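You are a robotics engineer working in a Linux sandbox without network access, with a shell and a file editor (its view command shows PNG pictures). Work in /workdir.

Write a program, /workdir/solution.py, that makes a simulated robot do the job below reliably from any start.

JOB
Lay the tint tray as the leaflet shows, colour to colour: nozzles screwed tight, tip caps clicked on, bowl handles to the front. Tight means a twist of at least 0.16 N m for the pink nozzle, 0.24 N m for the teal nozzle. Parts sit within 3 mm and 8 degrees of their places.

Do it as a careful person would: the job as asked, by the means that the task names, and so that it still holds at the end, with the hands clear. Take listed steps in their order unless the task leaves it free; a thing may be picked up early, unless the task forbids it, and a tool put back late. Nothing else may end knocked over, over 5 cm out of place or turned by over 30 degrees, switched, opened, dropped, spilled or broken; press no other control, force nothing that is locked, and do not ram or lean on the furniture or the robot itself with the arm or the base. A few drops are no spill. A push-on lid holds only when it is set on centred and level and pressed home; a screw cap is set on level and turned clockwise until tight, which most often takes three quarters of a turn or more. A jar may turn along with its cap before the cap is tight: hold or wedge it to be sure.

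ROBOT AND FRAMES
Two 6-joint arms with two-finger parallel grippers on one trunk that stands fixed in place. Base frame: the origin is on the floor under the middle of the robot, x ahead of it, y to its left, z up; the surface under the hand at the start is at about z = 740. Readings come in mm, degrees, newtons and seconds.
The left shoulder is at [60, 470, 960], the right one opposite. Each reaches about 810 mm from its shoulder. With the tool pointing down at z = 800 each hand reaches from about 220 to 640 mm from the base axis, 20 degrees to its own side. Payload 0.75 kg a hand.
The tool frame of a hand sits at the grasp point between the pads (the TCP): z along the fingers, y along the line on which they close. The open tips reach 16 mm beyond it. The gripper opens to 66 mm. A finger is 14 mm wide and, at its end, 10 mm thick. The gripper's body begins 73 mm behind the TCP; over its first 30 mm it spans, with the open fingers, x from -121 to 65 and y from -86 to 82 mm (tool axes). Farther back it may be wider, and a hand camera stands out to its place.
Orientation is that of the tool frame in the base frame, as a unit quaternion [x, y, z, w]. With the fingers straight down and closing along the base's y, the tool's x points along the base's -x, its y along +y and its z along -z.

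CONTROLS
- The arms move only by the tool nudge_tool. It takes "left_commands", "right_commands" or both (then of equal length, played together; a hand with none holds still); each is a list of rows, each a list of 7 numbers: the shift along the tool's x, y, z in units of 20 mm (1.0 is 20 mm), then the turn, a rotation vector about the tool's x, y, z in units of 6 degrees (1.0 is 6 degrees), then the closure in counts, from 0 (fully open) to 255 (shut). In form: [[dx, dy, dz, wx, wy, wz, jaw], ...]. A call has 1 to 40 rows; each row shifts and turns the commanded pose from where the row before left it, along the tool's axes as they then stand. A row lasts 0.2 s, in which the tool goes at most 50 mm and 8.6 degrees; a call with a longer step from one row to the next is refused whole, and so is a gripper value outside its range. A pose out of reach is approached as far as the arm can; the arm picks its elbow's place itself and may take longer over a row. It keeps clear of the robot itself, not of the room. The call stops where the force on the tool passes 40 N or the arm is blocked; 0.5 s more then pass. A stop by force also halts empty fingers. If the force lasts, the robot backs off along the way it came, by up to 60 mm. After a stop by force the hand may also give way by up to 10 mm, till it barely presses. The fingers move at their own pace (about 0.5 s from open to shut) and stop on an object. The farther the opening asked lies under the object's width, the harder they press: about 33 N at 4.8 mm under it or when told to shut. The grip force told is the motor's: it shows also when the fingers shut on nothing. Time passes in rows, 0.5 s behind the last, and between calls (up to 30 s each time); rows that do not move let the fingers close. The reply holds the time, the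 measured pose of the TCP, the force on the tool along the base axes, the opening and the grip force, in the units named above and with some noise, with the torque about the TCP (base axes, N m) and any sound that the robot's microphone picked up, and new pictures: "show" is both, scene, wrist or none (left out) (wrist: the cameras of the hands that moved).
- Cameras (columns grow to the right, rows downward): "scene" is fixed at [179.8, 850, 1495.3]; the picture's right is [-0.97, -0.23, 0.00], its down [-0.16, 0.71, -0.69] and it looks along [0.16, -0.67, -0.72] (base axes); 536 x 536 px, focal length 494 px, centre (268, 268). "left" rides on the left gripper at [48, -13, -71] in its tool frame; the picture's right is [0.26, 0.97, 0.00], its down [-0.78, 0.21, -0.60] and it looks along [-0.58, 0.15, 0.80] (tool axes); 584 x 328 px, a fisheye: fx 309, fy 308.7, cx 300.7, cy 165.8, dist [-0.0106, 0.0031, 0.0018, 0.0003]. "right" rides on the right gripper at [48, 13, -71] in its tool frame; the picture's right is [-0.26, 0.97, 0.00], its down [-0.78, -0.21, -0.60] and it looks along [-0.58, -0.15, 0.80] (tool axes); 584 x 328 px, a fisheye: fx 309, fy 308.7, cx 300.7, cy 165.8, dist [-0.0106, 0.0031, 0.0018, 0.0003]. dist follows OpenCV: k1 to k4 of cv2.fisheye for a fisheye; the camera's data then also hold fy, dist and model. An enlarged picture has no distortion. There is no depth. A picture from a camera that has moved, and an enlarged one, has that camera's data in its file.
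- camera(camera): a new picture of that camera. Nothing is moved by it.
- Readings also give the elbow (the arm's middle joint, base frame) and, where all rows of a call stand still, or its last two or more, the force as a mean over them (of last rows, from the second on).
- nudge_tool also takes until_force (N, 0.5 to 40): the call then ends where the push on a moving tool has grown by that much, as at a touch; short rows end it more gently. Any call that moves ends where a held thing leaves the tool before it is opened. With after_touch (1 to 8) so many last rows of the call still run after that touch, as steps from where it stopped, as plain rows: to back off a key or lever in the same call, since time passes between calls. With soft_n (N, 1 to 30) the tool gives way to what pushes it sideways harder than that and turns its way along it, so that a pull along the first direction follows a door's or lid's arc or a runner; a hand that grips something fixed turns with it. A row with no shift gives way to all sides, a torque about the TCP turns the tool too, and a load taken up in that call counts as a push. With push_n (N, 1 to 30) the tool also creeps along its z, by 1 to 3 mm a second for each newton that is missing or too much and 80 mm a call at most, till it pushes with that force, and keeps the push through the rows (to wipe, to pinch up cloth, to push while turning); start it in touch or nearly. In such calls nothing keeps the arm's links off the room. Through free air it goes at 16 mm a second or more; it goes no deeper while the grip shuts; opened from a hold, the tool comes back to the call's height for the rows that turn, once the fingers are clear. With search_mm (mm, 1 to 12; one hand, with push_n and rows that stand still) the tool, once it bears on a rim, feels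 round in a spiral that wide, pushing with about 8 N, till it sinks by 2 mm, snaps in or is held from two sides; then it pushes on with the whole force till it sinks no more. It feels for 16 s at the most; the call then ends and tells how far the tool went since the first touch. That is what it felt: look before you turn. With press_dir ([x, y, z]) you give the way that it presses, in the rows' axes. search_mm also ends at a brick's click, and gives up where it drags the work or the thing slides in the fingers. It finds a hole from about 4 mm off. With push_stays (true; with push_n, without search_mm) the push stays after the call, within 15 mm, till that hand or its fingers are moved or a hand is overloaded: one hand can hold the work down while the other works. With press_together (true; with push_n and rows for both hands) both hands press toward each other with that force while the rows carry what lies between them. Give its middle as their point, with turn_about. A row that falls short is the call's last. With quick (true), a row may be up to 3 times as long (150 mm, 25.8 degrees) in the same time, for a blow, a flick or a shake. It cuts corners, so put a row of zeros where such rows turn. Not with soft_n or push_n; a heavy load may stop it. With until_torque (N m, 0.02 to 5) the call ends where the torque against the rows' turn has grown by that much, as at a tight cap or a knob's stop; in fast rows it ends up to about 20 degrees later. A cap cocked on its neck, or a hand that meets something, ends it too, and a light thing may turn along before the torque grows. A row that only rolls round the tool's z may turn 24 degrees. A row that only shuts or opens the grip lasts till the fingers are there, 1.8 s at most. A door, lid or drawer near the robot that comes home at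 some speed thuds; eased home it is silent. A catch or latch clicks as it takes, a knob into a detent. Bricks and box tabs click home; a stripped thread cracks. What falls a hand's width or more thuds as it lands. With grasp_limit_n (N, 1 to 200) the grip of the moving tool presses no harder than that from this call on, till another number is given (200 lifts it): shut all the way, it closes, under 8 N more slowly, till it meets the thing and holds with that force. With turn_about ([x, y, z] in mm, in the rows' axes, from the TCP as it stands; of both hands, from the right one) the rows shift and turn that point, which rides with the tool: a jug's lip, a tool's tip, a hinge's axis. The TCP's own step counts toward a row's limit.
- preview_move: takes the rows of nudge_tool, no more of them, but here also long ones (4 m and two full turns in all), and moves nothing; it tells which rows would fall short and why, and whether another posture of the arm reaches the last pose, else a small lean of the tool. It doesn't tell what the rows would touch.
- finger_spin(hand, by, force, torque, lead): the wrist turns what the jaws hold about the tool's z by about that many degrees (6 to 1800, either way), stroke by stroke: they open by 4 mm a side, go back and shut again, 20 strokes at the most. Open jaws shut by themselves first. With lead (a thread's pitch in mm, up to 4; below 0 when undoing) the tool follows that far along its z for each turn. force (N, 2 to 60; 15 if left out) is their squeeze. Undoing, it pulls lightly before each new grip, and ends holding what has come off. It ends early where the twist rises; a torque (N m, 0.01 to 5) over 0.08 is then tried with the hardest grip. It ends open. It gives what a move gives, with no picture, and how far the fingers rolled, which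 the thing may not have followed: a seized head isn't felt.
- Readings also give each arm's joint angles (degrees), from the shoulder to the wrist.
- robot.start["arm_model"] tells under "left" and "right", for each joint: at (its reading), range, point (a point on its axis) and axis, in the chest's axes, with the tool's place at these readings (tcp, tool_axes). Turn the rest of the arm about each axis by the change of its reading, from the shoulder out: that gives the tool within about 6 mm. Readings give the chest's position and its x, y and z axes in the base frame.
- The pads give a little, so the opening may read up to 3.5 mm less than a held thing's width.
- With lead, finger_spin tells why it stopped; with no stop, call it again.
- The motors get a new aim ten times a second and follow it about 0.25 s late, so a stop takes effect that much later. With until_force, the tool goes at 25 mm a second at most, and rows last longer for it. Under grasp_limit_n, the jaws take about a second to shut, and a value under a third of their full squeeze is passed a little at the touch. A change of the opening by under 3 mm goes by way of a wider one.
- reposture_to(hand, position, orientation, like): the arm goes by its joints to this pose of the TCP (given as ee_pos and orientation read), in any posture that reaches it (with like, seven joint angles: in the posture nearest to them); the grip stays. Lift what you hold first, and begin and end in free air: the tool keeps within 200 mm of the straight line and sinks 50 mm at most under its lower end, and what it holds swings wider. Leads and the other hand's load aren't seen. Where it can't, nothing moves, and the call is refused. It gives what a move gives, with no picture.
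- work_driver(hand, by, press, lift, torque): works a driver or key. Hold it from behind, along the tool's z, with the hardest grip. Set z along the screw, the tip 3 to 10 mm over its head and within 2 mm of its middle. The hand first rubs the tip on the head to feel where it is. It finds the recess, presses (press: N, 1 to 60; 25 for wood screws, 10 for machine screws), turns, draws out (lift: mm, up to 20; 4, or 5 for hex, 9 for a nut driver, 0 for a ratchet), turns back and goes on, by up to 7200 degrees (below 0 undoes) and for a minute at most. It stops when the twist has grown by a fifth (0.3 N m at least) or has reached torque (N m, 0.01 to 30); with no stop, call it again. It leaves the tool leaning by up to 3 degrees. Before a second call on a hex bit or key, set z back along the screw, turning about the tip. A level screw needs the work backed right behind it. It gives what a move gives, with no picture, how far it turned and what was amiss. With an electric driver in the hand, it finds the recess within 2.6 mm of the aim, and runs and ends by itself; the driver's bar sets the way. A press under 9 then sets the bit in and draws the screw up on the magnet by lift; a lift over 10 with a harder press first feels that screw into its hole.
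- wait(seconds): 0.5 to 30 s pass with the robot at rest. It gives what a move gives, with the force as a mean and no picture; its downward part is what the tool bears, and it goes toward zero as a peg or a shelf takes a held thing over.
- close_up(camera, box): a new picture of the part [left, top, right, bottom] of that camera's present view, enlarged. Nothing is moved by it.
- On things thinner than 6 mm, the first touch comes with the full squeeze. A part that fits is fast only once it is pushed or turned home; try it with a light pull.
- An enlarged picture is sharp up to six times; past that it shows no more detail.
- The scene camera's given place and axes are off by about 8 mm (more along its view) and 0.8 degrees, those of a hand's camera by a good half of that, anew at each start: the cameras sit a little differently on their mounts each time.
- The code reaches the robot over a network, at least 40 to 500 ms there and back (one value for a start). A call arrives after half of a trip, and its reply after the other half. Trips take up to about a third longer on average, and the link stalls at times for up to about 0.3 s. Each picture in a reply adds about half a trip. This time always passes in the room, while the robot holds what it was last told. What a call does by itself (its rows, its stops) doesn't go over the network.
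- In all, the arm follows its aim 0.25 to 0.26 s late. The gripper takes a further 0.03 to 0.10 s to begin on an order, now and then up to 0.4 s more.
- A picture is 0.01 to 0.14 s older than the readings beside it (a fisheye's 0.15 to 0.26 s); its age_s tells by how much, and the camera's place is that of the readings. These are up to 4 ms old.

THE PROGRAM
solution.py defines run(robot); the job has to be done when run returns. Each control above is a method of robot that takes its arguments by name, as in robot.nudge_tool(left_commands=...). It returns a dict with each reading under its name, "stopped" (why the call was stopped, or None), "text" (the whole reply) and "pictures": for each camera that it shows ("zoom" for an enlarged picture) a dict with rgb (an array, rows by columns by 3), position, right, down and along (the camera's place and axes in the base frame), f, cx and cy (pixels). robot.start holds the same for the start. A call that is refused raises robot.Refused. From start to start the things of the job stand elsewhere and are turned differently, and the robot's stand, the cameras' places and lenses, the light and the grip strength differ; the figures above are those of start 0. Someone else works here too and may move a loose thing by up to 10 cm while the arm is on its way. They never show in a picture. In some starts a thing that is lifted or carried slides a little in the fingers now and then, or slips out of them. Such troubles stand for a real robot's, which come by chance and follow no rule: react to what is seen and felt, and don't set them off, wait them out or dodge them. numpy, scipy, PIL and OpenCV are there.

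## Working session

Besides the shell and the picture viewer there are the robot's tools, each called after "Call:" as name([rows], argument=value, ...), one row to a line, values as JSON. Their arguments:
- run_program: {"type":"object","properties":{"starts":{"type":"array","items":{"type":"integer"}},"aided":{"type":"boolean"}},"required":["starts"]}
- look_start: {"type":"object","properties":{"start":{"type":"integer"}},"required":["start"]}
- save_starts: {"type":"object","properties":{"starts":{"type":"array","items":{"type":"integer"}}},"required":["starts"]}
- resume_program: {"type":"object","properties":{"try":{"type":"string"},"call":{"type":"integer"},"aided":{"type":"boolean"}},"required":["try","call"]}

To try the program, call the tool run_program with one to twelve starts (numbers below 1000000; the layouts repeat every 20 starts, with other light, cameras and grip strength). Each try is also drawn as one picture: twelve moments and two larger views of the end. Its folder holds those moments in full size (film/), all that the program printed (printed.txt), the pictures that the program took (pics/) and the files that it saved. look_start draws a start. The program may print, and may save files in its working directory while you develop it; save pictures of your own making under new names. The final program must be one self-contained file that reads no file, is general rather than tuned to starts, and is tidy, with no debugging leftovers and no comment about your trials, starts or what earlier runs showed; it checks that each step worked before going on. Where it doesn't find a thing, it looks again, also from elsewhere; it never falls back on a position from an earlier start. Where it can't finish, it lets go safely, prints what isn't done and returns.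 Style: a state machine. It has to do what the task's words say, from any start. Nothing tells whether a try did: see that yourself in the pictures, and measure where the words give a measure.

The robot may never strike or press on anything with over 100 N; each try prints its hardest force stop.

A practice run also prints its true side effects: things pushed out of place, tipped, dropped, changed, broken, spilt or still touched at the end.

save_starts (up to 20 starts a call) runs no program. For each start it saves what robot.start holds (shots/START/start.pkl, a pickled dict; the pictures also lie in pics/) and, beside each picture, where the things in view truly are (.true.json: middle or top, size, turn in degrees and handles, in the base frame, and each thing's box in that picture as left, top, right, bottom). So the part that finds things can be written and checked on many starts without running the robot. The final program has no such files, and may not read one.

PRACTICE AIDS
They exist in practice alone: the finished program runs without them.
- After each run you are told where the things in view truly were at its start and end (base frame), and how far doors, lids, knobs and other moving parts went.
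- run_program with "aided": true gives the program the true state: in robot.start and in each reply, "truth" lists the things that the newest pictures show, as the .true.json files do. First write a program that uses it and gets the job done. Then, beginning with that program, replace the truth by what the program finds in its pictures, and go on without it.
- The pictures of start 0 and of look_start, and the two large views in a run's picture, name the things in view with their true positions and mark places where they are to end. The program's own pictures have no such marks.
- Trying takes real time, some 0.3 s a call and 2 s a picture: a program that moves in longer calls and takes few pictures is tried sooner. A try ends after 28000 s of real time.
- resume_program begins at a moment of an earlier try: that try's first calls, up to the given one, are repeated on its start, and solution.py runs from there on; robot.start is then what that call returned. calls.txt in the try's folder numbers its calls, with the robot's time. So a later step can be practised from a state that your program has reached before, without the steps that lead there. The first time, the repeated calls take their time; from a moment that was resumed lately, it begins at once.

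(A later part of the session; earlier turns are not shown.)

```bash
cd /workdir && sed -n 38,52p src/g_arm.py; cat src/h_sight.py src/i_find.py
```

```text
class Router:
    """Finds one arm's way: up from between the things, over them, and down again."""

    def __init__(self, room, arm, alone=False):
        self.side, self.space, self.load = arm.side, room.space(arm, alone=alone), arm.load
        self.gap = arm.gap if arm.load else arm.opening
        self.solids = arm.load and Solids(arm.load.pieces, [0.0] * len(arm.load.pieces), arm.load.grip)
        self.points = np.concatenate([one.points for one in (hand_solids(arm.side, OPEN), self.solids) if one])
        self.level = arm.load is not None and arm.load.kind is BOTTLE and arm.load.pose[2, 2] > 0.9

    def lowest(self, q):
        pose = forward(self.side, q)
        return (self.points @ pose[2, :3]).min() + pose[2, 3]

# ---------------------------------------------------------------- looking at things

TRAY_CORNERS = np.array([[x, y, z] for x in (-82, 92) for y in (-150, 150) for z in (FLOOR, 40)])


class Sight:
    """Measures where things are, with the hand cameras."""

    def __init__(self, room):
        self.room = room

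    def blockers(self, view, subject):
        """All else that the view shows, as patches."""
        others = [thing for thing in self.room.things() if thing is not subject]
        return sum((patches(view, thing.pose, thing.pieces, view.scale_at(thing.centre())) for thing in others), view.fingers)

    def freedom(self, thing, off):
        """The axes in which a thing may be out of its believed pose by about `off`, and how far in each."""
        if thing.grip is not None:
            tool = thing.pose @ invert(thing.grip)
            return tool @ shift(4, 0, 10), [off, 0.5, off, 1.5 * off, 2.5 * off, off]
        spin = 0.0 if thing.kind in ROUND else 2.0 * off
        if thing.seated:
            return thing.pose, [off, off, off / 2, off / 2, off / 2, 2 * spin]
        level = shift(*thing.centre()) @ turn(z=heading(thing.pose[:3, 2]))
        if abs(thing.pose[2, 2]) < 0.7:
            return level, [off, off, 1.5 * off if thing.kind is BRUSH else 1.2, {TUBE: 8.0, BRUSH: 3.0}.get(thing.kind, 0.0), 1.5, 2.0 * off]
        return level, [off, off, 1.0, 0.5, 0.5, spin / 4 if thing is self.room.tray else spin]

    def fit(self, thing, views, off=2.5, start=None):
        about, spread = self.freedom(thing, off)
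        first = float(np.clip(2.0 * off * max(view.scale_at(thing.centre()) for view in views), 8, 36))
        reaches = [3.0] * 3 if start else np.geomspace(first, 3.0, 5).round().tolist() + [3.0]
        return Fit(views, thing.pieces, thing.pose, spread, about, reaches, [self.blockers(view, thing) for view in views], start)

    def refit(self, thing, views, off=2.5, start=None):
        """Fits the thing to the views, and takes that for its pose if the fit is good."""
        fit = self.fit(thing, views, off, start)
        if fit.good:
            if thing.grip is not None:
                thing.grip = thing.grip @ invert(thing.pose) @ fit.pose
            self.room.move(thing, fit.pose)
        return fit

    def follow_grip(self, part, view):
        """Follows a held part where it has slid in the fingers; else hardly moves it along the line of sight."""
        fits = [self.fit(part, [view], off) for off in (2.5, 6.0)]
        fit = fits[fits[1].count > 1.15 * fits[0].count + 3]
        slid = norm(carry(fit.pose, part.middle) - part.centre()) > 3.0 or angle_between(fit.pose[:3, 2], part.pose[:3, 2]) > 5
        return self.refit(part, [view], 4.0 if slid else 0.25, start=fit)

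    def viewpoints(self, arm, target, distances, leans, aside=0.0):
        """Free postures from which the arm's camera has the target in sight, clear of its fingers."""
        router = Router(self.room, arm, alone=True)
        ray = unit(arm.mount[:3, :3] @ [aside, -0.15, 1.0])
        for distance, lean, yaw in itertools.product(distances, leans, range(0, 360, 20)):
            pose = pointing((0, 0, 0), yaw, lean)
            pose[:3, 3] = target - pose[:3, :3] @ (arm.mount[:3, 3] + ray * distance)
            q = posture(arm.side, pose)
            sight_line = np.linspace(carry(pose, arm.mount[:3, 3]), target, 12)[:8]
            if q is not None and strain(q) < 1.5 and router.passes([q], 25.0, CRUISE) and router.space.off_furniture(sight_line).min() > 25:
                yield q

    def sight_tray(self, arm):
        """Looks at the tray and keeps its pose as the hand camera sees it; tells whether it was seen well."""
        tray = self.room.tray
        view = arm.look(carry(tray.pose, TRAY_CORNERS))
        rough = find_tray(view, tray.pose[:3, 3], 70)
        if rough is None:
            return False
        rough = match_roughly(view, rough, tray.pieces, 30)
        fit = Fit([view], tray.pieces, rough, [30, 30, 30, 10, 10, 10], view.pose, (14, 10, 7, 4, 3, 3))
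        if fit.support < 0.5 or fit.count < 120:
            return False
        doubt = np.linalg.inv(fit.information[:6, :6] + 1e-6 * np.eye(6)) + np.diag([0.3] * 3 + [0.06] * 3) ** 2
        arm.sightings.append((arm.angles, invert(view.pose) @ fit.pose, np.linalg.cholesky(np.linalg.inv(doubt)).T))
        return True

    def calibrate(self):
        """Fits the joints' offsets, the cameras' mounts and the tray's pose to all sightings of the tray."""
        arms, guess = self.room.arms, self.room.tray.pose
        spread = np.r_[np.tile([3, 2, 2, 5, 3, 4, 4, 4, 4, 0.3, 0.3, 0.3], len(arms)), 30, 30, 10]

        def tray_at(x):
            return shift(*guess[:2, 3] + x[-3:-1], TABLE) @ turn(z=heading(guess[:3, 0]) + x[-1])

        def misses(x):
            found = [x / spread]
            for k, arm in enumerate(arms):
                mount = arm.given_mount @ step(x[12 * k + 6:12 * k + 12])
                for angles, seen, weight in arm.sightings:
                    camera = forward(arm.side, angles + x[12 * k:12 * k + 6]) @ mount
                    found.append(weight @ step_of(invert(camera) @ tray_at(x) @ invert(seen)))
            return np.concatenate(found)

        x = least_squares(misses, np.zeros(len(spread)), loss="soft_l1", f_scale=2.0, x_scale=spread).x
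        for k, arm in enumerate(arms):
            arm.offset = x[12 * k:12 * k + 6]
            arm.mount = arm.given_mount @ step(x[12 * k + 6:12 * k + 12])
        self.room.tray.pose = tray_at(x)


def spread_out(items, count, key):
    """So many of the items, as unlike each other as may be."""
    keys, chosen = np.array([key(item) for item in items]), [0]
    while len(chosen) < min(count, len(items)):
        chosen.append(int(cdist(keys, keys[chosen]).min(axis=1).argmax()))
    return [items[k] for k in chosen] if items else []


# ---------------------------------------------------------------- finding things


def find_tray(view, near, reach):
    """The tray's rough pose within `reach` of a place, from the pattern of its sockets; None if it isn't seen."""
    marks, colours = [], []
    for x, y, outer, _, _, top in SOCKETS.values():
        for colour in (PINK, TEAL):
            rim = ring(outer - 3, top - 5, x, y * colour)[::2 if outer > 20 else 8]
            middle = ring(outer - 22, FLOOR, x, y * colour)[::4] if outer > 30 else rim[:0]
            marks, colours = marks + [rim, middle], colours + [colour] * len(rim) + [-colour] * len(middle)
    tint = np.pad(cv2.GaussianBlur(view.tint, (0, 0), 4.0 * view.scale_at(near))[1:-1, 1:-1], 1)
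    places = near + np.array(list(itertools.product(range(-reach, reach, 6), range(-reach, reach, 6), [0.0])))
    found = []
    for yaw in range(-30, 31, 5):
        merit = sample(tint, view.project(places[:, None] + carry(turn(z=yaw), np.concatenate(marks)))) @ colours
        found.append((merit.max(), yaw, merit.argmax()))
    merit, yaw, k = max(found)
    return shift(*places[k]) @ turn(z=yaw) if merit > 25 else None


def find_corner(views, tray):
    """The table's near right corner: the first long, straight edges before the tray and to its right."""
    corner = []
    if len(views) < 2:
        return None
    for axis, offsets, stretch in ((0, np.arange(-104.0, -260, -1), (-340, -130)), (1, np.arange(-300.0, -520, -1), (-100, 200))):
        points = np.tile(tray[:3, 3], (len(offsets), 60, 1))
        points[..., axis] += offsets[:, None]
        points[..., 1 - axis] += np.linspace(*stretch, 60)
        slopes = []
        for view in views:
            pixels = view.project(points)
            colour = np.log(sample(view.rgb, pixels) + 15.0)
            slope = np.linalg.norm(gaussian_filter1d(colour, 1.5, axis=0, order=1), axis=2) * view.inside(pixels, 12.0)
            sharp = maximum_filter1d(slope - median_filter(slope, (21, 1)), 5, axis=0)
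            slopes.append(np.percentile(sharp, 25, axis=1))
        strength = gaussian_filter1d(np.minimum(np.sort(slopes, axis=0)[-2], 0.04), 4.0)
        peaks = (strength[1:-1] > strength[:-2]) & (strength[1:-1] >= strength[2:]) & (strength[1:-1] > 0.5 * strength.max())
        if not peaks.any():
            return None
        corner.append(tray[axis, 3] + offsets[1 + peaks.argmax()])
    return np.array(corner)


def paint(view, loops):
    """A mask of the picture's size with these convex outlines filled in turn, each with its value."""
    mask = np.zeros(view.tint.shape, np.uint8)
    for pixels, value in loops:
        cv2.fillConvexPoly(mask, cv2.convexHull((np.clip(pixels - 0.5, -2000, 2000) * 8).astype(np.int32)), value, shift=3)
    return mask


def coloured_pixels(view, pose, pieces):
    """The columns and rows in which a thing would show its colour."""
    to_camera = invert(view.pose) @ pose
    clouds = [(carry(to_camera, piece.points), int(piece.colour in (PINK, TEAL))) for piece in pieces]
    clouds.sort(key=lambda cloud: -norm(cloud[0].mean(axis=0)))
    found = cv2.findNonZero(paint(view, [(view.pixels(points), value) for points, value in clouds]))
    return np.zeros((0, 2), int) if found is None else found[:, 0]


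class Blobs:
    """The patches of one colour in a view that none of the known things accounts for."""

    def __init__(self, view, colour, known):
        self.view = view
        grow = np.ones((int(2.5 * view.scale_at(view.on_level(view.size / 2, TABLE)[0])) * 2 + 1,) * 2, np.uint8)
        taken = np.zeros(view.tint.shape, np.uint8)
        for patch in known:
            whole, *rims = [paint(view, [(pixels, 1)]) for _, pixels in patch.loops]
            taken |= whole & ~np.all(rims, axis=0) if rims else whole
        self.free = cv2.dilate(taken, grow) == 0
        _, self.labels, stats, self.middles = cv2.connectedComponentsWithStats(view.mask(colour) * self.free)
        self.areas = stats[:, cv2.CC_STAT_AREA]

    def likeness(self, pixels):
        """How well these pixels coincide with the blobs that they meet, from 0 to 1; None if few are in sight."""
        columns, rows = pixels[self.view.inside(pixels, 1.0)].T
        labels = self.labels[rows, columns][self.free[rows, columns]]
        if len(labels) < max(25, 0.45 * len(pixels)):
            return None
        shared = np.bincount(labels, minlength=len(self.areas))[1:]
        met = shared > 0.15 * np.minimum(self.areas[1:], len(labels))
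        return shared[met].sum() / (len(labels) + (self.areas[1:] - shared)[met].sum())

    def guesses(self, part, room):
        """Poses in which the part would explain one of the blobs."""
        view, coloured = self.view, np.concatenate([piece.points for piece in part.pieces if piece.colour == part.colour])
        middle = (coloured.min(axis=0) + coloured.max(axis=0)) / 2
        for label, rest in itertools.product(np.flatnonzero(self.areas[1:] > 40) + 1, part.kind.rests):
            pose = shift(z=room.ground(view.on_level(self.middles[label], TABLE + 10)[0])) @ rest
            height = carry(pose, middle)[2]
            place = view.on_level(self.middles[label], height)[0]
            if not room.on_table(place):
                continue
            outline = view.on_level(np.argwhere(self.labels == label)[::5, ::-1], height)[:, :2]
            lengthwise, found = heading(np.linalg.eigh(np.cov(outline.T))[1][:, 1]), []
            for yaw in range(0, 360, 360 if part.kind in ROUND and abs(rest[2, 2]) > 0.99 else 15):
                guess = shift(*place) @ turn(z=lengthwise + yaw) @ shift(*-carry(pose, middle)) @ pose
                pixels = coloured_pixels(view, guess, part.pieces)
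                if not 0.45 < len(pixels) / self.areas[label] < 2.6:
                    break
                centre = pixels.mean(axis=0)
                likeness = self.likeness(pixels + np.round(self.middles[label] - centre).astype(int))
                found.append((likeness or 0.0, shift(*place - view.on_level(centre, height)[0]) @ guess))
            yield from [pose for likeness, pose in sorted(found, key=lambda guess: -guess[0])[:2] if likeness > 0.5]


class Finder:
    """Finds parts wherever they stand or lie, by their colours in several views."""

    def __init__(self, room, sight):
        self.room, self.sight = room, sight

    def votes(self, part, poses, blobs):
        """The likeness in each view that has the part in sight, by view."""
        found = {}
        for k, (pose, some) in enumerate(zip(poses, blobs)):
            local = carry(invert(some.view.pose) @ pose, part.middle)
            if local[2] > 60 and some.view.inside(some.view.pixels(local), 12.0):
                found[k] = some.likeness(coloured_pixels(some.view, pose, part.pieces))
        return {k: vote for k, vote in found.items() if vote is not None}

    def best_pose(self, part, blobs):
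        """How surely the part is seen, from 0 to 1, and where."""
        guesses = [(self.votes(part, [pose] * len(blobs), blobs), pose) for some in blobs for pose in some.guesses(part, self.room)]
        tried, found = [], [(0.0, None)]
        for votes, pose in sorted(guesses, key=lambda guess: -sum(vote ** 2 - 0.1 for vote in guess[0].values())):
            ends = carry(pose, part.skin[[0, -1]] * ([0, 0, 1] if part.kind in ROUND else 1))
            if len(tried) == 5 or not votes or any(np.abs(ends - other).max() < 7 for other in tried):
                continue
            tried.append(ends)
            chosen = sorted(votes, key=votes.get)[-4:]
            part.pose = pose
            fit = self.sight.fit(part, [blobs[k].view for k in chosen], 4.0)
            part.pose = None
            poses = [fit.seen_in(chosen.index(k)) if k in chosen else fit.pose for k in range(len(blobs))]
            votes = sorted(self.votes(part, poses, blobs).values(), reverse=True)
            merit = 0.4 * np.mean((votes + [0.3, 0.3])[:2]) + 0.25 * np.mean(votes or [0.0]) + 0.35 * fit.support
            found.append((merit + 0.04 * (fit.pose[2, 2] > 0.9), fit.pose))
            note('    cand', part.name, np.array(votes), 'sup %.2f' % fit.support, carry(fit.pose, part.middle), fit.pose[:3, 2])
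        return max(found, key=lambda guess: guess[0])

    def find(self, views):
        """Gives a pose to each part that lacks one and is seen in these views."""
        for wanted in (0.82, 0.72, 0.64):
            for colour in (PINK, TEAL):
                blobs = None
                for part in reversed(self.room.parts):
                    if part.pose is None and part.colour == colour:
                        blobs = blobs or [Blobs(view, colour, self.sight.blockers(view, None)) for view in views]
                        merit, pose = self.best_pose(part, blobs)
                        note('  find', part.name, wanted, merit)
                        if merit > wanted:
                            part.pose, blobs = pose, None
```

```bash
cd /workdir && cat src/j_skills.py src/k_scout.py src/l_job.py; cat exp/harness.py exp/z1.py; cat nt.sh
```

```text
# ---------------------------------------------------------------- handling the parts

HOPS = ((0, 0), (1, 0), (-1, 0), (0, 1), (0, -1), (2, 0), (1, 1), (1, -1), (-1, 1), (-1, -1))
THREAD = 720.0
PITCH = 3.0
TIGHT = {PINK: 0.16, TEAL: 0.24}


class Hands:
    """The skills: each one checks its own work and raises Trouble where it did not work out."""

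    def __init__(self, room, sight):
        self.room, self.sight = room, sight

    def park(self, arm):
        if np.abs(arm.q - arm.home).max() > 6:
            arm.travel(arm.home)

    def go(self, arm, pose):
        q = posture(arm.side, pose, SLACK)
        if q is None:
            raise Trouble("the %s arm can't reach there" % arm.side)
        for other in self.room.arms:
            if other is not arm:
                self.park(other)
        arm.travel(q)

    def reach_for(self, arm, part, tool, gap):
        """Brings the open fingers round the part, to the pose that `tool` gives for where the part is seen."""
        planned = part.centre()

        def aim_anew(off):
            if not self.sight.refit(part, [arm.look(part.points())], off).good:
                raise Trouble("the %s is not where it was" % part.name)
            if norm(part.centre() - planned) > 10:
                raise Trouble("the %s has moved" % part.name)

        arm.opening = gap
        self.go(arm, tool() @ shift(z=-BACK_OFF))
        aim_anew(3.0)
        arm.steer(tool() @ shift(z=-8), pace=14, across=2.0)
        aim_anew(1.5)
        arm.steer(tool())
        note('miss', arm.settle(tool(), along=1.2), DEV.pop('it', 0))

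    def close_on(self, arm, part, grip, force):
        arm.set_fingers(0.0, grasp_limit_n=force)
        note('gap', arm.gap)
        if not max(grip.width - 5, 0.6) < arm.gap < grip.width + 4:
            raise Trouble("the fingers did not close on the %s" % part.name)

    def withdraw(self, arm, gap):
        arm.relax()
        arm.set_fingers(gap)
        if arm.load:
            arm.load.grip = arm.load = None
        arm.steer(arm.pose @ shift(z=-BACK_OFF), pace=16, across=2.5)

    def pick(self, part, leg):
        arm, grip = leg.arm, leg.grip

        def tool():
            return part.pose @ turn(z=leg.angle) @ grip.pose

        self.reach_for(arm, part, tool, opening(grip))
        self.close_on(arm, part, grip, 25.0)
        part.grip = invert(arm.pose) @ part.pose
        part.grip[1, 3] -= (invert(arm.pose) @ tool())[1, 3]
        arm.load, arm.hold, part.seated = part, arm.gap, False
        arm.steer(shift(z=leg.start.lift) @ arm.pose, pace=16, across=2.0)
        self.check_grip(arm, arm.look(part.points()))

    def check_grip(self, arm, view):
        if not arm.holds():
            raise Trouble("the %s has slipped out of the fingers" % arm.load.name)
        self.sight.follow_grip(arm.load, view)

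    def place(self, part, leg):
        """Carries the held part to the leg's end, sets it down there and lets go."""
        arm, kind, tray = leg.arm, part.kind, self.room.tray
        base = self.room.base_of(part) if leg.end.socketed else tray
        place = invert(leg.end.base) @ leg.end.pose @ turn(z=leg.spin)
        sink, aside, snaps = kind.sink if leg.end.socketed else 0.0, np.zeros(3), arm.snaps

        def tool(height):
            return shift(*aside) @ base.pose @ shift(z=height) @ place @ invert(part.grip)

        def hover(height, off):
            view = arm.look(np.r_[part.points(), part.points(base.pose @ place)], 110.0)
            self.check_grip(arm, view)
            if off > 1 or base is tray:
                self.find_tray(arm, off)
            self.sight.refit(base, [view], 0.5)
            arm.steer(tool(height), part.grip[:3, 3], pace=12)
            note('miss', arm.settle(tool(height), part.grip[:3, 3], across=off / 2), DEV.pop('it', 0))

        self.go(arm, tool(leg.end.lift))
        hover(sink + 10.0, 2.5)
        ray = unit((part.pose[:3, 3] - (arm.pose @ arm.mount)[:3, 3]) * [1, 1, 0])
        for ahead, left in HOPS:
            aside = (ray * (ahead + 0.4 * (kind is NOZZLE)) + np.cross(UP, ray) * left) * kind.play
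            hover(sink + 4.0, 1.0)
            height = self.lower(arm, tool, sink)
            note('HOP', ahead, left, 'height', height)
            if height < max(sink - 5.0, 4.0):
                break
            arm.relax()
            arm.slide(tool(sink + 7.0))
        else:
            raise Trouble("the %s does not go into its place" % part.name)
        if kind is CAP and sink:
            self.click_on(arm, snaps)
        self.withdraw(arm, opening(leg.grip))
        part.pose, part.seated = base.pose @ shift(z=height * (kind is NOZZLE)) @ place, leg.end.socketed
        self.find_tray(arm, 1.5)
        if self.sight.refit(part, [arm.look(part.points())], 1.0).denied:
            raise Trouble("the %s did not stay where it was put" % part.name)

    def find_tray(self, arm, off):
        """Brings the tray's pose up to date, where the hand camera has it in sight."""
        tray = self.room.tray
        if self.sight.refit(tray, [arm.look(carry(tray.pose, TRAY_CORNERS))], off).denied:
            raise Trouble("the tray is not where it was")

    def click_on(self, arm, snaps):
        for force in (9.0, 15.0, 22.0):
            if arm.snaps == snaps:
                arm.push(-UP * force)
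        if arm.snaps == snaps:
            raise Trouble("the %s does not click on" % arm.load.name)

    def lower(self, arm, tool, sink):
        """Lets the held part down till it bears on something; returns how high over its place that is."""
        foot = arm.load.grip[:3, 3]
        if sink and arm.steer(tool(sink - 5.0), foot, pace=3.0, across=0.9, give=3.5) < 3.0 and sink > 16:
            arm.steer(tool(3.0), foot, pace=6.0, across=2.5, give=4.5)
        arm.push(-UP * 3.0)
        return -arm.miss(tool(0.0), foot)[2]

    def screw(self, nozzle):
        """Screws the nozzle down stroke by stroke, then tight, with the bottle tilted so that it wedges in its well."""
        plan = plan_screwing(self.room, nozzle)
        if plan is None:
            raise Trouble("no hand can turn the %s" % nozzle.name)
        arm, grip, angles, (wedge_angle, way) = plan
        note('SCREW', arm.side, NOZZLE.grips.index(grip), angles, wedge_angle, way)
        seat = self.room.seat_of(nozzle)[2, 3]

        def path(*stops):
            postures = postures_for(arm.side, np.array([screwing_pose(nozzle, grip, *stop) for stop in stops]))
            if not within_range(postures, SLACK).all():
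                raise Trouble("the %s arm can't turn so far" % arm.side)
            return list(postures)

        def regrip(start, end):
            arm.relax()
            arm.set_fingers(SCREWING_GAP)
            arm.follow(path(*[(angle,) for angle in np.linspace(start, end, int(abs(end - start) / 8) + 2)]))
            arm.settle(screwing_pose(nozzle, grip, end), across=1.0, along=1.5)
            self.close_on(arm, nozzle, grip, 200.0)

        self.reach_for(arm, nozzle, lambda: screwing_pose(nozzle, grip, angles[0]), SCREWING_GAP)
        self.close_on(arm, nozzle, grip, 200.0)
        span = angles[-1] - angles[0]
        count = int(1.05 * THREAD / span) + 1
        for stroke in range(count):
            nozzle.pose[2, 3] = max(seat, nozzle.pose[2, 3] - PITCH * span / 360)
            arm.follow(path(*[(angle,) for angle in np.linspace(angles[0], angles[-1], span // 7 + 1)]), arm.pressure(-UP * 8.0))
            dev_log(arm, nozzle, 'stroke')
            regrip(angles[-1], angles[0] if stroke < count - 1 else wedge_angle)
        firm, level = 0, 0
        for stroke in range(10):
            tilt, side, down = WEDGES[level]
            extra = arm.pressure(carry(turn(z=way), [side, 0.0, -down]))
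            arm.follow(path(*[(wedge_angle, part, way) for part in np.linspace(1, tilt, 8)]), extra)
            dev_log(arm, nozzle, 'wedged')
            before = arm.pose
            stopped = arm.twist(path(*[(wedge_angle + more, tilt, way) for more in range(2, WEDGE_TURN + 1, 2)]), extra, TIGHT[nozzle.colour] + 0.08)
            went = norm(turn_of(arm.pose @ invert(before)))
            dev_log(arm, nozzle, 'twisted', level, stopped, went)
            arm.follow(path(*[(wedge_angle + went, part, way) for part in np.linspace(tilt, 0, 6)]), arm.pressure(-UP * 5.0))
            firm, level = firm + stopped, min(level + (not stopped and stroke > 0), len(WEDGES) - 1)
            if firm == 2:
                break
            regrip(wedge_angle + went, wedge_angle)
        self.withdraw(arm, SCREWING_GAP)
        self.find_tray(arm, 2.5)
        self.sight.refit(nozzle, [arm.look(nozzle.points())], 1.0)
        note('screwed', firm, nozzle.pose[2, 3] - self.room.seat_of(nozzle)[2, 3])
        if firm < 2:
            raise Trouble("the %s does not get tight" % nozzle.name)
# ---------------------------------------------------------------- looking round the table

WORK_AREA = np.array([390.0, 130.0, TABLE])


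class Scout:
    """Takes the hand cameras round the table. Each tour is made from other places than the one before."""

    def __init__(self, room, sight, hands):
        self.room, self.sight, self.hands = room, sight, hands
        self.finder = Finder(room, sight)
        self.tours = 0

    def tour(self, arm, postures, count, key=None):
        """Stops the arm in so many of these postures, as unlike each other as may be."""
        self.tours += 1
        first = 7 * self.tours % max(len(postures), 1)
        stops = spread_out(postures[first:] + postures[:first], count, key or (lambda q: (forward(arm.side, q) @ arm.mount)[:3, 3]))
        for q in sorted(stops, key=lambda q: q[5], reverse=bool(arm.q[5] > 0)):
            self.hands.go(arm, forward(arm.side, q))
            yield

    def views_of(self, target, radius, count=2):
        """Pictures of the ground round the target, taken by the arm that has it handiest."""
        for arm in sorted(self.room.arms, key=lambda arm: norm(target - SHOULDER[arm.side])):
            postures = list(self.sight.viewpoints(arm, target, np.array([1.45, 1.7, 2.0]) * radius, (-30, -10, 10, 30)))
            if len(postures) > 3:
                break
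        easiest = min(map(strain, postures), default=0.0)
        postures = [q for q in postures if strain(q) < easiest + 0.5]
        return [arm.look(target + ring(radius, 0), doubt=1.5) for _ in self.tour(arm, postures, count)]

    def find_tray(self):
        """Looks for the tray from well above the table."""
        arm = self.room.arms[0]
        postures = [q for q in self.sight.viewpoints(arm, WORK_AREA, (400, 450), (-20, 0)) if forward(arm.side, q)[1, 3] > 150]
        for _ in self.tour(arm, postures, 5):
            pose = find_tray(arm.look(WORK_AREA + ring(300, 0)), WORK_AREA, 220)
            if pose is not None:
                self.room.move(self.room.tray, pose)
                return
        raise Trouble("the tray is not to be seen")

    def calibrate(self, arm):
        """Sights the tray from many postures, which tell the arm's offsets."""
        postures = list(self.sight.viewpoints(arm, carry(self.room.tray.pose, [10, 0, 20]), (270, 330, 390), (-20, 0, 20, 40)))
        for count in (7, 4, 4):
            for _ in self.tour(arm, postures, count, lambda q: q / [20, 20, 20, 30, 25, 70]):
                self.sight.sight_tray(arm)
            if len(arm.sightings) >= 6:
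                self.sight.calibrate()
                note('calibrated', arm.side, len(arm.sightings), arm.offset, versus(self.room.tray))
                return
        raise Trouble("the %s hand does not see the tray well" % arm.side)

    def find_corner(self):
        """Looks for the corner of the table, beside which the shelf stands."""
        arm, target = self.room.arms[0], self.room.tray.pose[:3, 3] + [-60, -300, 0]
        postures = [q for q in self.sight.viewpoints(arm, target, (380, 440, 500), (-20, 0, 20, 35))
                    if (forward(arm.side, q) @ arm.mount)[0, 3] > max(target[0] - 80, 220)]
        corner = find_corner([arm.look(target + ring(240, 0)) for _ in self.tour(arm, postures, 3)], self.room.tray.pose)
        note('corner', len(postures), corner)
        if corner is None:
            raise Trouble("the corner of the table is not to be seen")
        self.room.corner = corner

    def survey(self):
        """Looks all round the tray for the parts whose place is not known."""
        targets = [carry(self.room.tray.pose @ turn(z=angle), [270, 0, 15]) for angle in (-100, -50, 0, 50, 100)]
        self.finder.find([view for target in targets for view in self.views_of(target, 210.0)])

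    def search(self, place):
        """Looks round this place for the parts whose place is not known."""
        self.finder.find(self.views_of(np.r_[place[:2], TABLE + 15], 180.0, 3))
# ---------------------------------------------------------------- the job

PATIENCE = 6


class Job:
    """The state machine: each state is a method that returns the next one. Trouble leads to `recover`."""

    def __init__(self, robot):
        self.room = Room()
        self.room.arms = [Arm(robot, side, self.room) for side in ("left", "right")]
        self.sight = Sight(self.room)
        self.hands = Hands(self.room, self.sight)
        self.scout = Scout(self.room, self.sight, self.hands)
        self.part = self.leg = None
        self.setbacks = collections.Counter()

    def run(self, state):
        while state:
            note('STATE', state.__name__, self.part and self.part.name)
            try:
                state = state()
            except Trouble as trouble:
                print(trouble)
                note('TROUBLE', trouble)
                self.setbacks[self.part] += 1
                state = None

    def get_ready(self):
        room, scout = self.room, self.scout
        for arm in room.arms:
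            arm.take_over()
        scout.find_tray()
        room.corner = room.tray.pose[:2, 3] - [170, 300]
        scout.calibrate(room.arms[0])
        scout.find_corner()
        scout.calibrate(room.arms[1])
        return self.survey

    def survey(self):
        self.scout.survey()
        self.room.place_rest()
        return self.choose

    def choose(self):
        checkpoint(self, 'choose')
        for kind in LEAFLET:
            for part in self.room.parts:
                if part.kind is kind and not part.done and self.setbacks[part] < PATIENCE:
                    self.part = part
                    return self.screw if part.seated and kind is NOZZLE else self.plan
        return self.finish

    def plan(self):
        way = plan_carrying(self.room, self.part) if self.part.pose is not None else None
        if not way or not way[-1].end.socketed:
            self.setbacks[self.part] = PATIENCE
            note('NOWAY', self.part.name)
            return self.choose
        self.leg = way[0]
        note('PLAN', self.part.name, [(l.arm.side, self.part.kind.grips.index(l.grip), l.angle, round(float(l.cost), 1)) for l in way])
        self.last = len(way) == 1
        return self.pick

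    def pick(self):
        self.hands.pick(self.part, self.leg)
        checkpoint(self, 'picked')
        return self.place

    def place(self):
        self.hands.place(self.part, self.leg)
        self.part.done = self.last and self.part.kind is not NOZZLE
        return self.choose

    def screw(self):
        self.hands.screw(self.part)
        self.part.done = True
        return self.choose

    def finish(self):
        for arm in self.room.arms:
            self.hands.park(arm)


def run(robot):
    job = Job(robot)
    job.run(job.get_ready)


# ================================================================ DEV HARNESS
import sys, pickle, time, base64, zlib, traceback, builtins
np.set_printoptions(precision=2,suppress=True,linewidth=190)
LOG=[];DEV=dict(calls=0,truth={},t=0.0,checkpoints={},cpu=time.process_time())
NOTES=[]
def note(*a): NOTES.append(' '.join(['[%d %.0fs]'%(DEV['calls'],DEV['t'])]+[('%.2f'%v if isinstance(v,(float,np.floating)) else str(v)) for v in a]))
class Logged:
    def __init__(s,robot):
        s.r=robot;s.Refused=robot.Refused;s.start=dict(robot.start);s._truth(robot.start)
    def _truth(s,r):
        if r.get('truth'):
            for t in r['truth']: DEV['truth'][t['name']]=dict(t,call=DEV['calls'])
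    def __getattr__(s,name):
        def call(**k):
            DEV['calls']+=1
            r=getattr(s.r,name)(**k);s._truth(r);DEV['t']=r.get('time_s',DEV['t'])
            e=dict(tag='call',n=DEV['calls'],name=name,args={a:b for a,b in k.items() if 'commands' not in a},reply={a:b for a,b in r.items() if a not in('pictures','truth','text')})
            extra=[l for l in r['text'].split('\n') if l.strip() and not l.startswith(('left_','right_','time_s','chest','stops so far')) and 'joints allow a turn' not in l and name!='close_up']
            if extra: e['extra']=extra;note('   text:',' | '.join(extra)[:400])
            LOG.append(e);return r
        return call
TN={'bottle':'banded bottle','tube':'tint tube','brush':'colour brush','bowl':'colour bowl','nozzle':'nozzle','tip cap':'tip cap'}
def tname(p): return p.name[:5]+TN[p.kind.name] if p.kind else {'tray':'tint tray'}.get(p.name,p.name)
def tpose(n,t):
    c=np.array(t['centre'],float)
    if 'tube' in n: return shift(*c)@turn(z=t['yaw']-90)@turn(y=95)@shift(z=-60)
    if 'colour brush' in n: return shift(c[0],c[1],753.5)@turn(z=t['yaw']+(90 if 'pink' in n else -90))@turn(y=90)@shift(z=-95)
    if 'bowl' in n: return shift(c[0],c[1],740)@turn(z=t['yaw'])@shift(x=-14.5)
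    if 'tray' in n or 'rest' in n: return shift(c[0],c[1],740)@turn(z=t['yaw']+90)
    return shift(c[0],c[1],740)
def versus(thing):
    t=DEV['truth'].get(tname(thing))
    if not t or DEV['calls']-t['call']>0 or thing.pose is None: return ''
    mid=thing.centre() if thing.name!='tray' else carry(thing.pose,[0,0,26])
    return 'err %s tilt true %s mine %.1f'%(mid-np.array(t['centre']),t.get('tilt'),angle_between(thing.pose[:3,2],UP))
_look=Arm.look
def look(s,*a,**k):
    v=_look(s,*a,**k);v.n=DEV['calls']
    LOG.append(dict(tag='view',n=v.n,side=s.side,png=cv2.imencode('.png',v.rgb)[1].tobytes(),pose=v.pose.copy(),f=v.focal[0],c=v.centre,state=state(s.room),truth={n:t for n,t in DEV['truth'].items() if t['call']==v.n}));return v
Arm.look=look
_refit=Sight.refit;_fit=Sight.fit
def fit(s,thing,views,*a,**k):
    DEV['fit']=f=_fit(s,thing,views,*a,**k);LOG.append(dict(tag='fit',name=thing.name,views=[getattr(v,'n',None) for v in views],before=thing.pose.copy(),pose=f.pose,count=f.count,support=f.support));return f
def refit(s,thing,views,*a,**k):
    b=thing.pose.copy();r=_refit(s,thing,views,*a,**k);f=DEV['fit']
    note('  fit',thing.name,'OK' if r.good else 'DENIED' if r.denied else 'weak','n',f.found,'sup %.2f'%f.support,'moved',carry(f.pose,thing.middle)-carry(b,thing.middle),'%.1fdeg'%norm(turn_of(f.pose@invert(b))),'doubt %.1f'%f.doubt_at([0,0,0]),versus(thing));return r
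Sight.fit=fit;Sight.refit=refit
_send=Arm.send
def send(s,goals,**k):
    try: _send(s,goals,**k)
    finally: LOG.append(dict(tag='send',n=DEV['calls'],side=s.side,rows=len(goals),aimed=s.aimed.copy(),angles=s.angles.copy(),edge=usual_lag(s.side,s.q)+s.trim,pose=s.pose.copy(),gap=s.gap,by=sys._getframe(2).f_code.co_name))
Arm.send=send
PLAINTYPES=(int,float,bool,str,type(None),np.ndarray,np.floating,np.bool_)
def state(room):
    plain=lambda o,skip:{k:(v.copy() if isinstance(v,np.ndarray) else v) for k,v in vars(o).items() if isinstance(v,PLAINTYPES) and k not in skip}
    return dict(corner=room.corner,things={t.name:plain(t,('skin','middle','kind')) for t in [room.tray,room.rest]+room.parts},
        arms={a.side:dict(plain(a,('load',)),load=a.load and a.load.name) for a in room.arms})
def checkpoint(job,name):
    name+=' '+str(job.part and job.part.name)
    DEV['checkpoints'][DEV['calls']]=dict(state(job.room),name=name,lens=DEV['lens'],truth=dict(DEV['truth']),calls=DEV['calls'],tours=job.scout.tours,part=job.part and job.part.name,setbacks={k and k.name:v for k,v in job.setbacks.items()},
        leg=job.leg and dict(arm=job.leg.arm.side,grip=job.leg.grip.__dict__,angle=job.leg.angle,spin=job.leg.spin,end={k:v for k,v in vars(job.leg.end).items() if k!='holds'}),extra={k:v for k,v in vars(job).items() if isinstance(v,PLAINTYPES) and k not in('part','leg')});note('CHECKPOINT',name)
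def restore(job,c):
    import types
    room=job.room;room.corner=c['corner'];by={t.name:t for t in [room.tray,room.rest]+room.parts}
    for n,d in c['things'].items(): vars(by[n]).update(d)
    for a in room.arms:
        vars(a).update(c['arms'][a.side]);a.load=a.load and by[a.load]
    job.scout.tours=c['tours'];job.part=by.get(c['part']);job.setbacks.update({by.get(k):v for k,v in c['setbacks'].items()});vars(job).update(c['extra'])
    if c['leg']:
        l=c['leg'];job.leg=types.SimpleNamespace(arm=next(a for a in room.arms if a.side==l['arm']),grip=types.SimpleNamespace(**l['grip']),angle=l['angle'],spin=l['spin'],end=types.SimpleNamespace(**l['end']))
def harness(robot,work):
    c=pickle.loads(zlib.decompress(base64.b64decode(RESUME))) if RESUME else None
    r=Logged(robot)
    if c:
        DEV['calls']=c['calls'];DEV['truth']=dict(c['truth']);r.start=dict(c['arms']['left']['reply0'],pictures=c['lens']) if 0 else dict(r.start,pictures=c['lens'])
        if 'left_ee_pos' not in r.start: r.start=dict(r.wait(seconds=0.5),pictures=c['lens'])
    DEV['lens']={s:dict(p,rgb=np.zeros_like(p['rgb'])) for s,p in r.start['pictures'].items()}
    try: work(r,c)
    except Exception as e: note(traceback.format_exc());print('CRASH',repr(e)[:200])
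    finally:
        note('END cpu %.0f'%(time.process_time()-DEV['cpu']));open('notes.txt','w').write('\n'.join(NOTES)+'\n');pickle.dump(LOG,open('log.pkl','wb'));pickle.dump(DEV['checkpoints'],open('checkpoints.pkl','wb'))
def work(robot,c):
    job=Job(robot)
    if c: restore(job,c)
    job.run(job.get_ready if not c else job.place if c['name'].startswith('picked') else job.choose)
#!/bin/bash
# nt.sh RUN [grep pattern]
cut -c1-${W:-210} runs/$1*/notes.txt | sed 's/\.0,/,/g; s/\.0\]/]/g; s/\.00 / /g; s/  */ /g' | grep -E "${2:-.}"
```

```bash
cd /workdir && cat p1.py ed.py exp/common.py | head -90; cat lay.py; ls runs | tail -8
```

```text
import sys,time,os,numpy as np,lib0 as S
from lay import *
import dbg
WHY=os.environ.get('WHY','').split(',');ONLY=os.environ.get('ONLY')
def show(room,p,l):
    m=S.carry(S.invert(room.tray.pose)@l.end.pose,p.middle)
    return '%s%d%s'%(l.arm.side[0],p.kind.grips.index(l.grip),'' if 0 else '>s' if l.end.socketed else '>%d,%d,%d'%tuple(m))
def put(p,l): p.pose=l.end.pose@S.turn(z=l.spin);p.seated=l.end.socketed
for st in map(int,sys.argv[1:]):
    room=build(S,st);t=time.time();out=[]
    for p in room.parts:
        if p.kind is S.BRUSH and (not ONLY or 'brush' in ONLY):
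            for l in S.plan_ahead(room,p):
                out.append('[%s %s %.0f]'%(p.name[0],show(room,p,l),l.cost));put(p,l)
    for kind in S.LEAFLET:
        todo=[p for p in room.parts if p.kind is kind];skip=ONLY and kind.name not in ONLY;skip or out.append('|'+kind.name[:3])
        while todo:
            p=todo[0] if skip else S.best_first(room,todo);todo.remove(p)
            if p.name in WHY: print(p.name,'here',p.centre().round());dbg.station(S,room,p,p.pose);os.environ.get('GOAL') and dbg.station(S,room,p,room.seat_of(p),range(p.kind.spin,360,p.kind.period),True)
            if not skip:
                P=S.Planner(room,p);w=P.way_to_place()
                c='%.1f'%w[0].cost if w else 'FAIL(%d,%d)'%tuple(np.isfinite(P.costs[:2]).sum(axis=(1,2)))
                out.append(p.name[0]+':'+c+('('+' '.join(show(room,p,l) for l in w)+')' if len(w)>1 else ''))
            p.pose=room.seat_of(p)@S.turn(z=p.kind.spin);p.seated=p.done=True
    print(st,*out,'%.0fs'%(time.time()-t),flush=True)
def sub(f,a,b,n=1):
    f='/workdir/'+f;s=open(f).read();assert a in s,(f,a);open(f,'w').write(s.replace(a,b,n))
def between(f,a,b,new):
    f='/workdir/'+f;s=open(f).read();i=s.index(a);j=s.index(b,i) if b else len(s);open(f,'w').write(s[:i]+new+s[j:])
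def tr(*names):
    return ' | '.join('%s %s yaw %s tilt %s'%(n,DEV['truth'][n]['centre'],DEV['truth'][n].get('yaw'),DEV['truth'][n].get('tilt')) for n in names if n in DEV['truth'] and DEV['truth'][n]['call']==DEV['calls'])
def run(robot): harness(robot,work)
def dev_log(arm,part,*a):
    T=DEV['truth']
    if not T: return
    arm.look(part.points(),60);n,b=T[part.name],T[part.name[:5]+'banded bottle']
    note(*a,'tz %.2f F'%arm.torque[2],arm.force.round(),'noz',n['centre'],n['tilt'],'bot',b['yaw'],b['tilt'],'rel',wrap(n['yaw']-b['yaw']),'tray',T.get('tint tray',{}).get('centre'))
import json,glob,numpy as np
def truths(s):
    seen={}
    for f in glob.glob(f'/workdir/shots/{s}/**/*.true.json',recursive=True):
        d=json.load(open(f)); d=d['things'] if isinstance(d,dict) and 'things' in d else d
        for t in d: seen[t['name']]=t
    return seen
NAMES={'bottle':'banded bottle','tube':'tint tube','brush':'colour brush','bowl':'colour bowl','nozzle':'nozzle','tip cap':'tip cap'}
def tname(p): return p.name[:5]+NAMES[p.kind.name]
def tpose(S,n,t):
    c=np.array(t['centre'],float)
    if 'tube' in n: return S.shift(*c)@S.turn(z=t['yaw']-90)@S.turn(y=95)@S.shift(z=-60)
    if 'colour brush' in n: return S.shift(c[0],c[1],753.5)@S.turn(z=t['yaw']+(90 if 'pink' in n else -90))@S.turn(y=90)@S.shift(z=-95)
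    if 'bowl' in n: return S.shift(c[0],c[1],740)@S.turn(z=t['yaw'])@S.shift(x=-14.5)
    if 'tray' in n or 'rest' in n: return S.shift(c[0],c[1],740)@S.turn(z=t['yaw']+90)
    return S.shift(c[0],c[1],740)
def corner(T):
    tr=T["tint tray"]["centre"]
    if tr[1]==145: return np.array([230.,-270.])
    for n,t in T.items():
        if 'purple' in n: return np.array(t['centre'][:2])-[200.,860.]
    return np.array([180.+50*np.round((tr[0]-322)/50),np.round((tr[1]-5)/50)*50-370])
class A:
    def __init__(s,S,side): s.side=side;s.home=s.q=S.posture(side,S.HOMES[side]);s.load=None
def build(S,st):
    T=truths(st);room=S.Room();room.tray.pose=tpose(S,'tray',T['tint tray']);room.corner=corner(T);room.arms=[A(S,'left'),A(S,'right')]
    if 'brush rest' in T: room.rest.pose=tpose(S,'rest',T['brush rest'])
    for p in room.parts:
        if tname(p) in T: p.pose=tpose(S,tname(p),T[tname(p)])
    return room
029_start2
029_start4
030_start2
030_start4
031_start4
032_start11
032_start2
032_start4
```

```bash
cd /workdir && cat runs/03[02]*/notes.txt | grep "text:" | sed 's/^\[[^]]*\] *//; s/[0-9.-]\+/N/g' | cut -c1-260 | sort | uniq -c | sort -rn | head -20; grep -B3 -A6 "would meet" runs/032*/notes.txt | cut -c1-220 | head -30
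```

```text
      4 text: stopped in row N (left hand): the torque grew by the amount asked; the commanded pose is now the measured one
      1 text: left hand out of reach, approached as far as the arm can: row N (row N: the arm would meet the robot's body; short by N mm and N degrees)
      1 text: heard: snap
runs/032_start11/notes.txt-[367 635s] STATE plan teal tube
runs/032_start11/notes.txt-[367 635s] PLAN teal tube [('left', 17, 15, 5.6)]
runs/032_start11/notes.txt-[367 635s] STATE pick teal tube
runs/032_start11/notes.txt:[370 663s]    text: left hand out of reach, approached as far as the arm can: row 29 (row 29: the arm would meet the robot's body; short by 4.0 mm and 0.0 degrees)
runs/032_start11/notes.txt-[371 663s]   fit teal tube OK n [140] sup 1.00 moved [ 1.07 -0.22 -1.87] 1.4deg doubt 1.0 err [ 4.33 -1.   -1.69] tilt true 94 mine 94.0
runs/032_start11/notes.txt-[379 672s]   fit teal tube OK n [131] sup 1.00 moved [-0.04 -0.3  -0.16] 0.6deg doubt 1.0 err [ 4.29 -1.3  -1.85] tilt true 94 mine 93.8
runs/032_start11/notes.txt-[398 695s] miss [ 1.29 -1.15 -2.07] 29
runs/032_start11/notes.txt-[399 696s] gap 27.70
runs/032_start11/notes.txt-[407 705s]   fit teal tube OK n [120] sup 0.94 moved [ 2.85 -0.32  1.06] 1.2deg doubt 1.0 err [ 4.33 -0.73 -1.08] tilt true 95 mine 95.4
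runs/032_start11/notes.txt-[407 705s] CHECKPOINT picked teal tube
```

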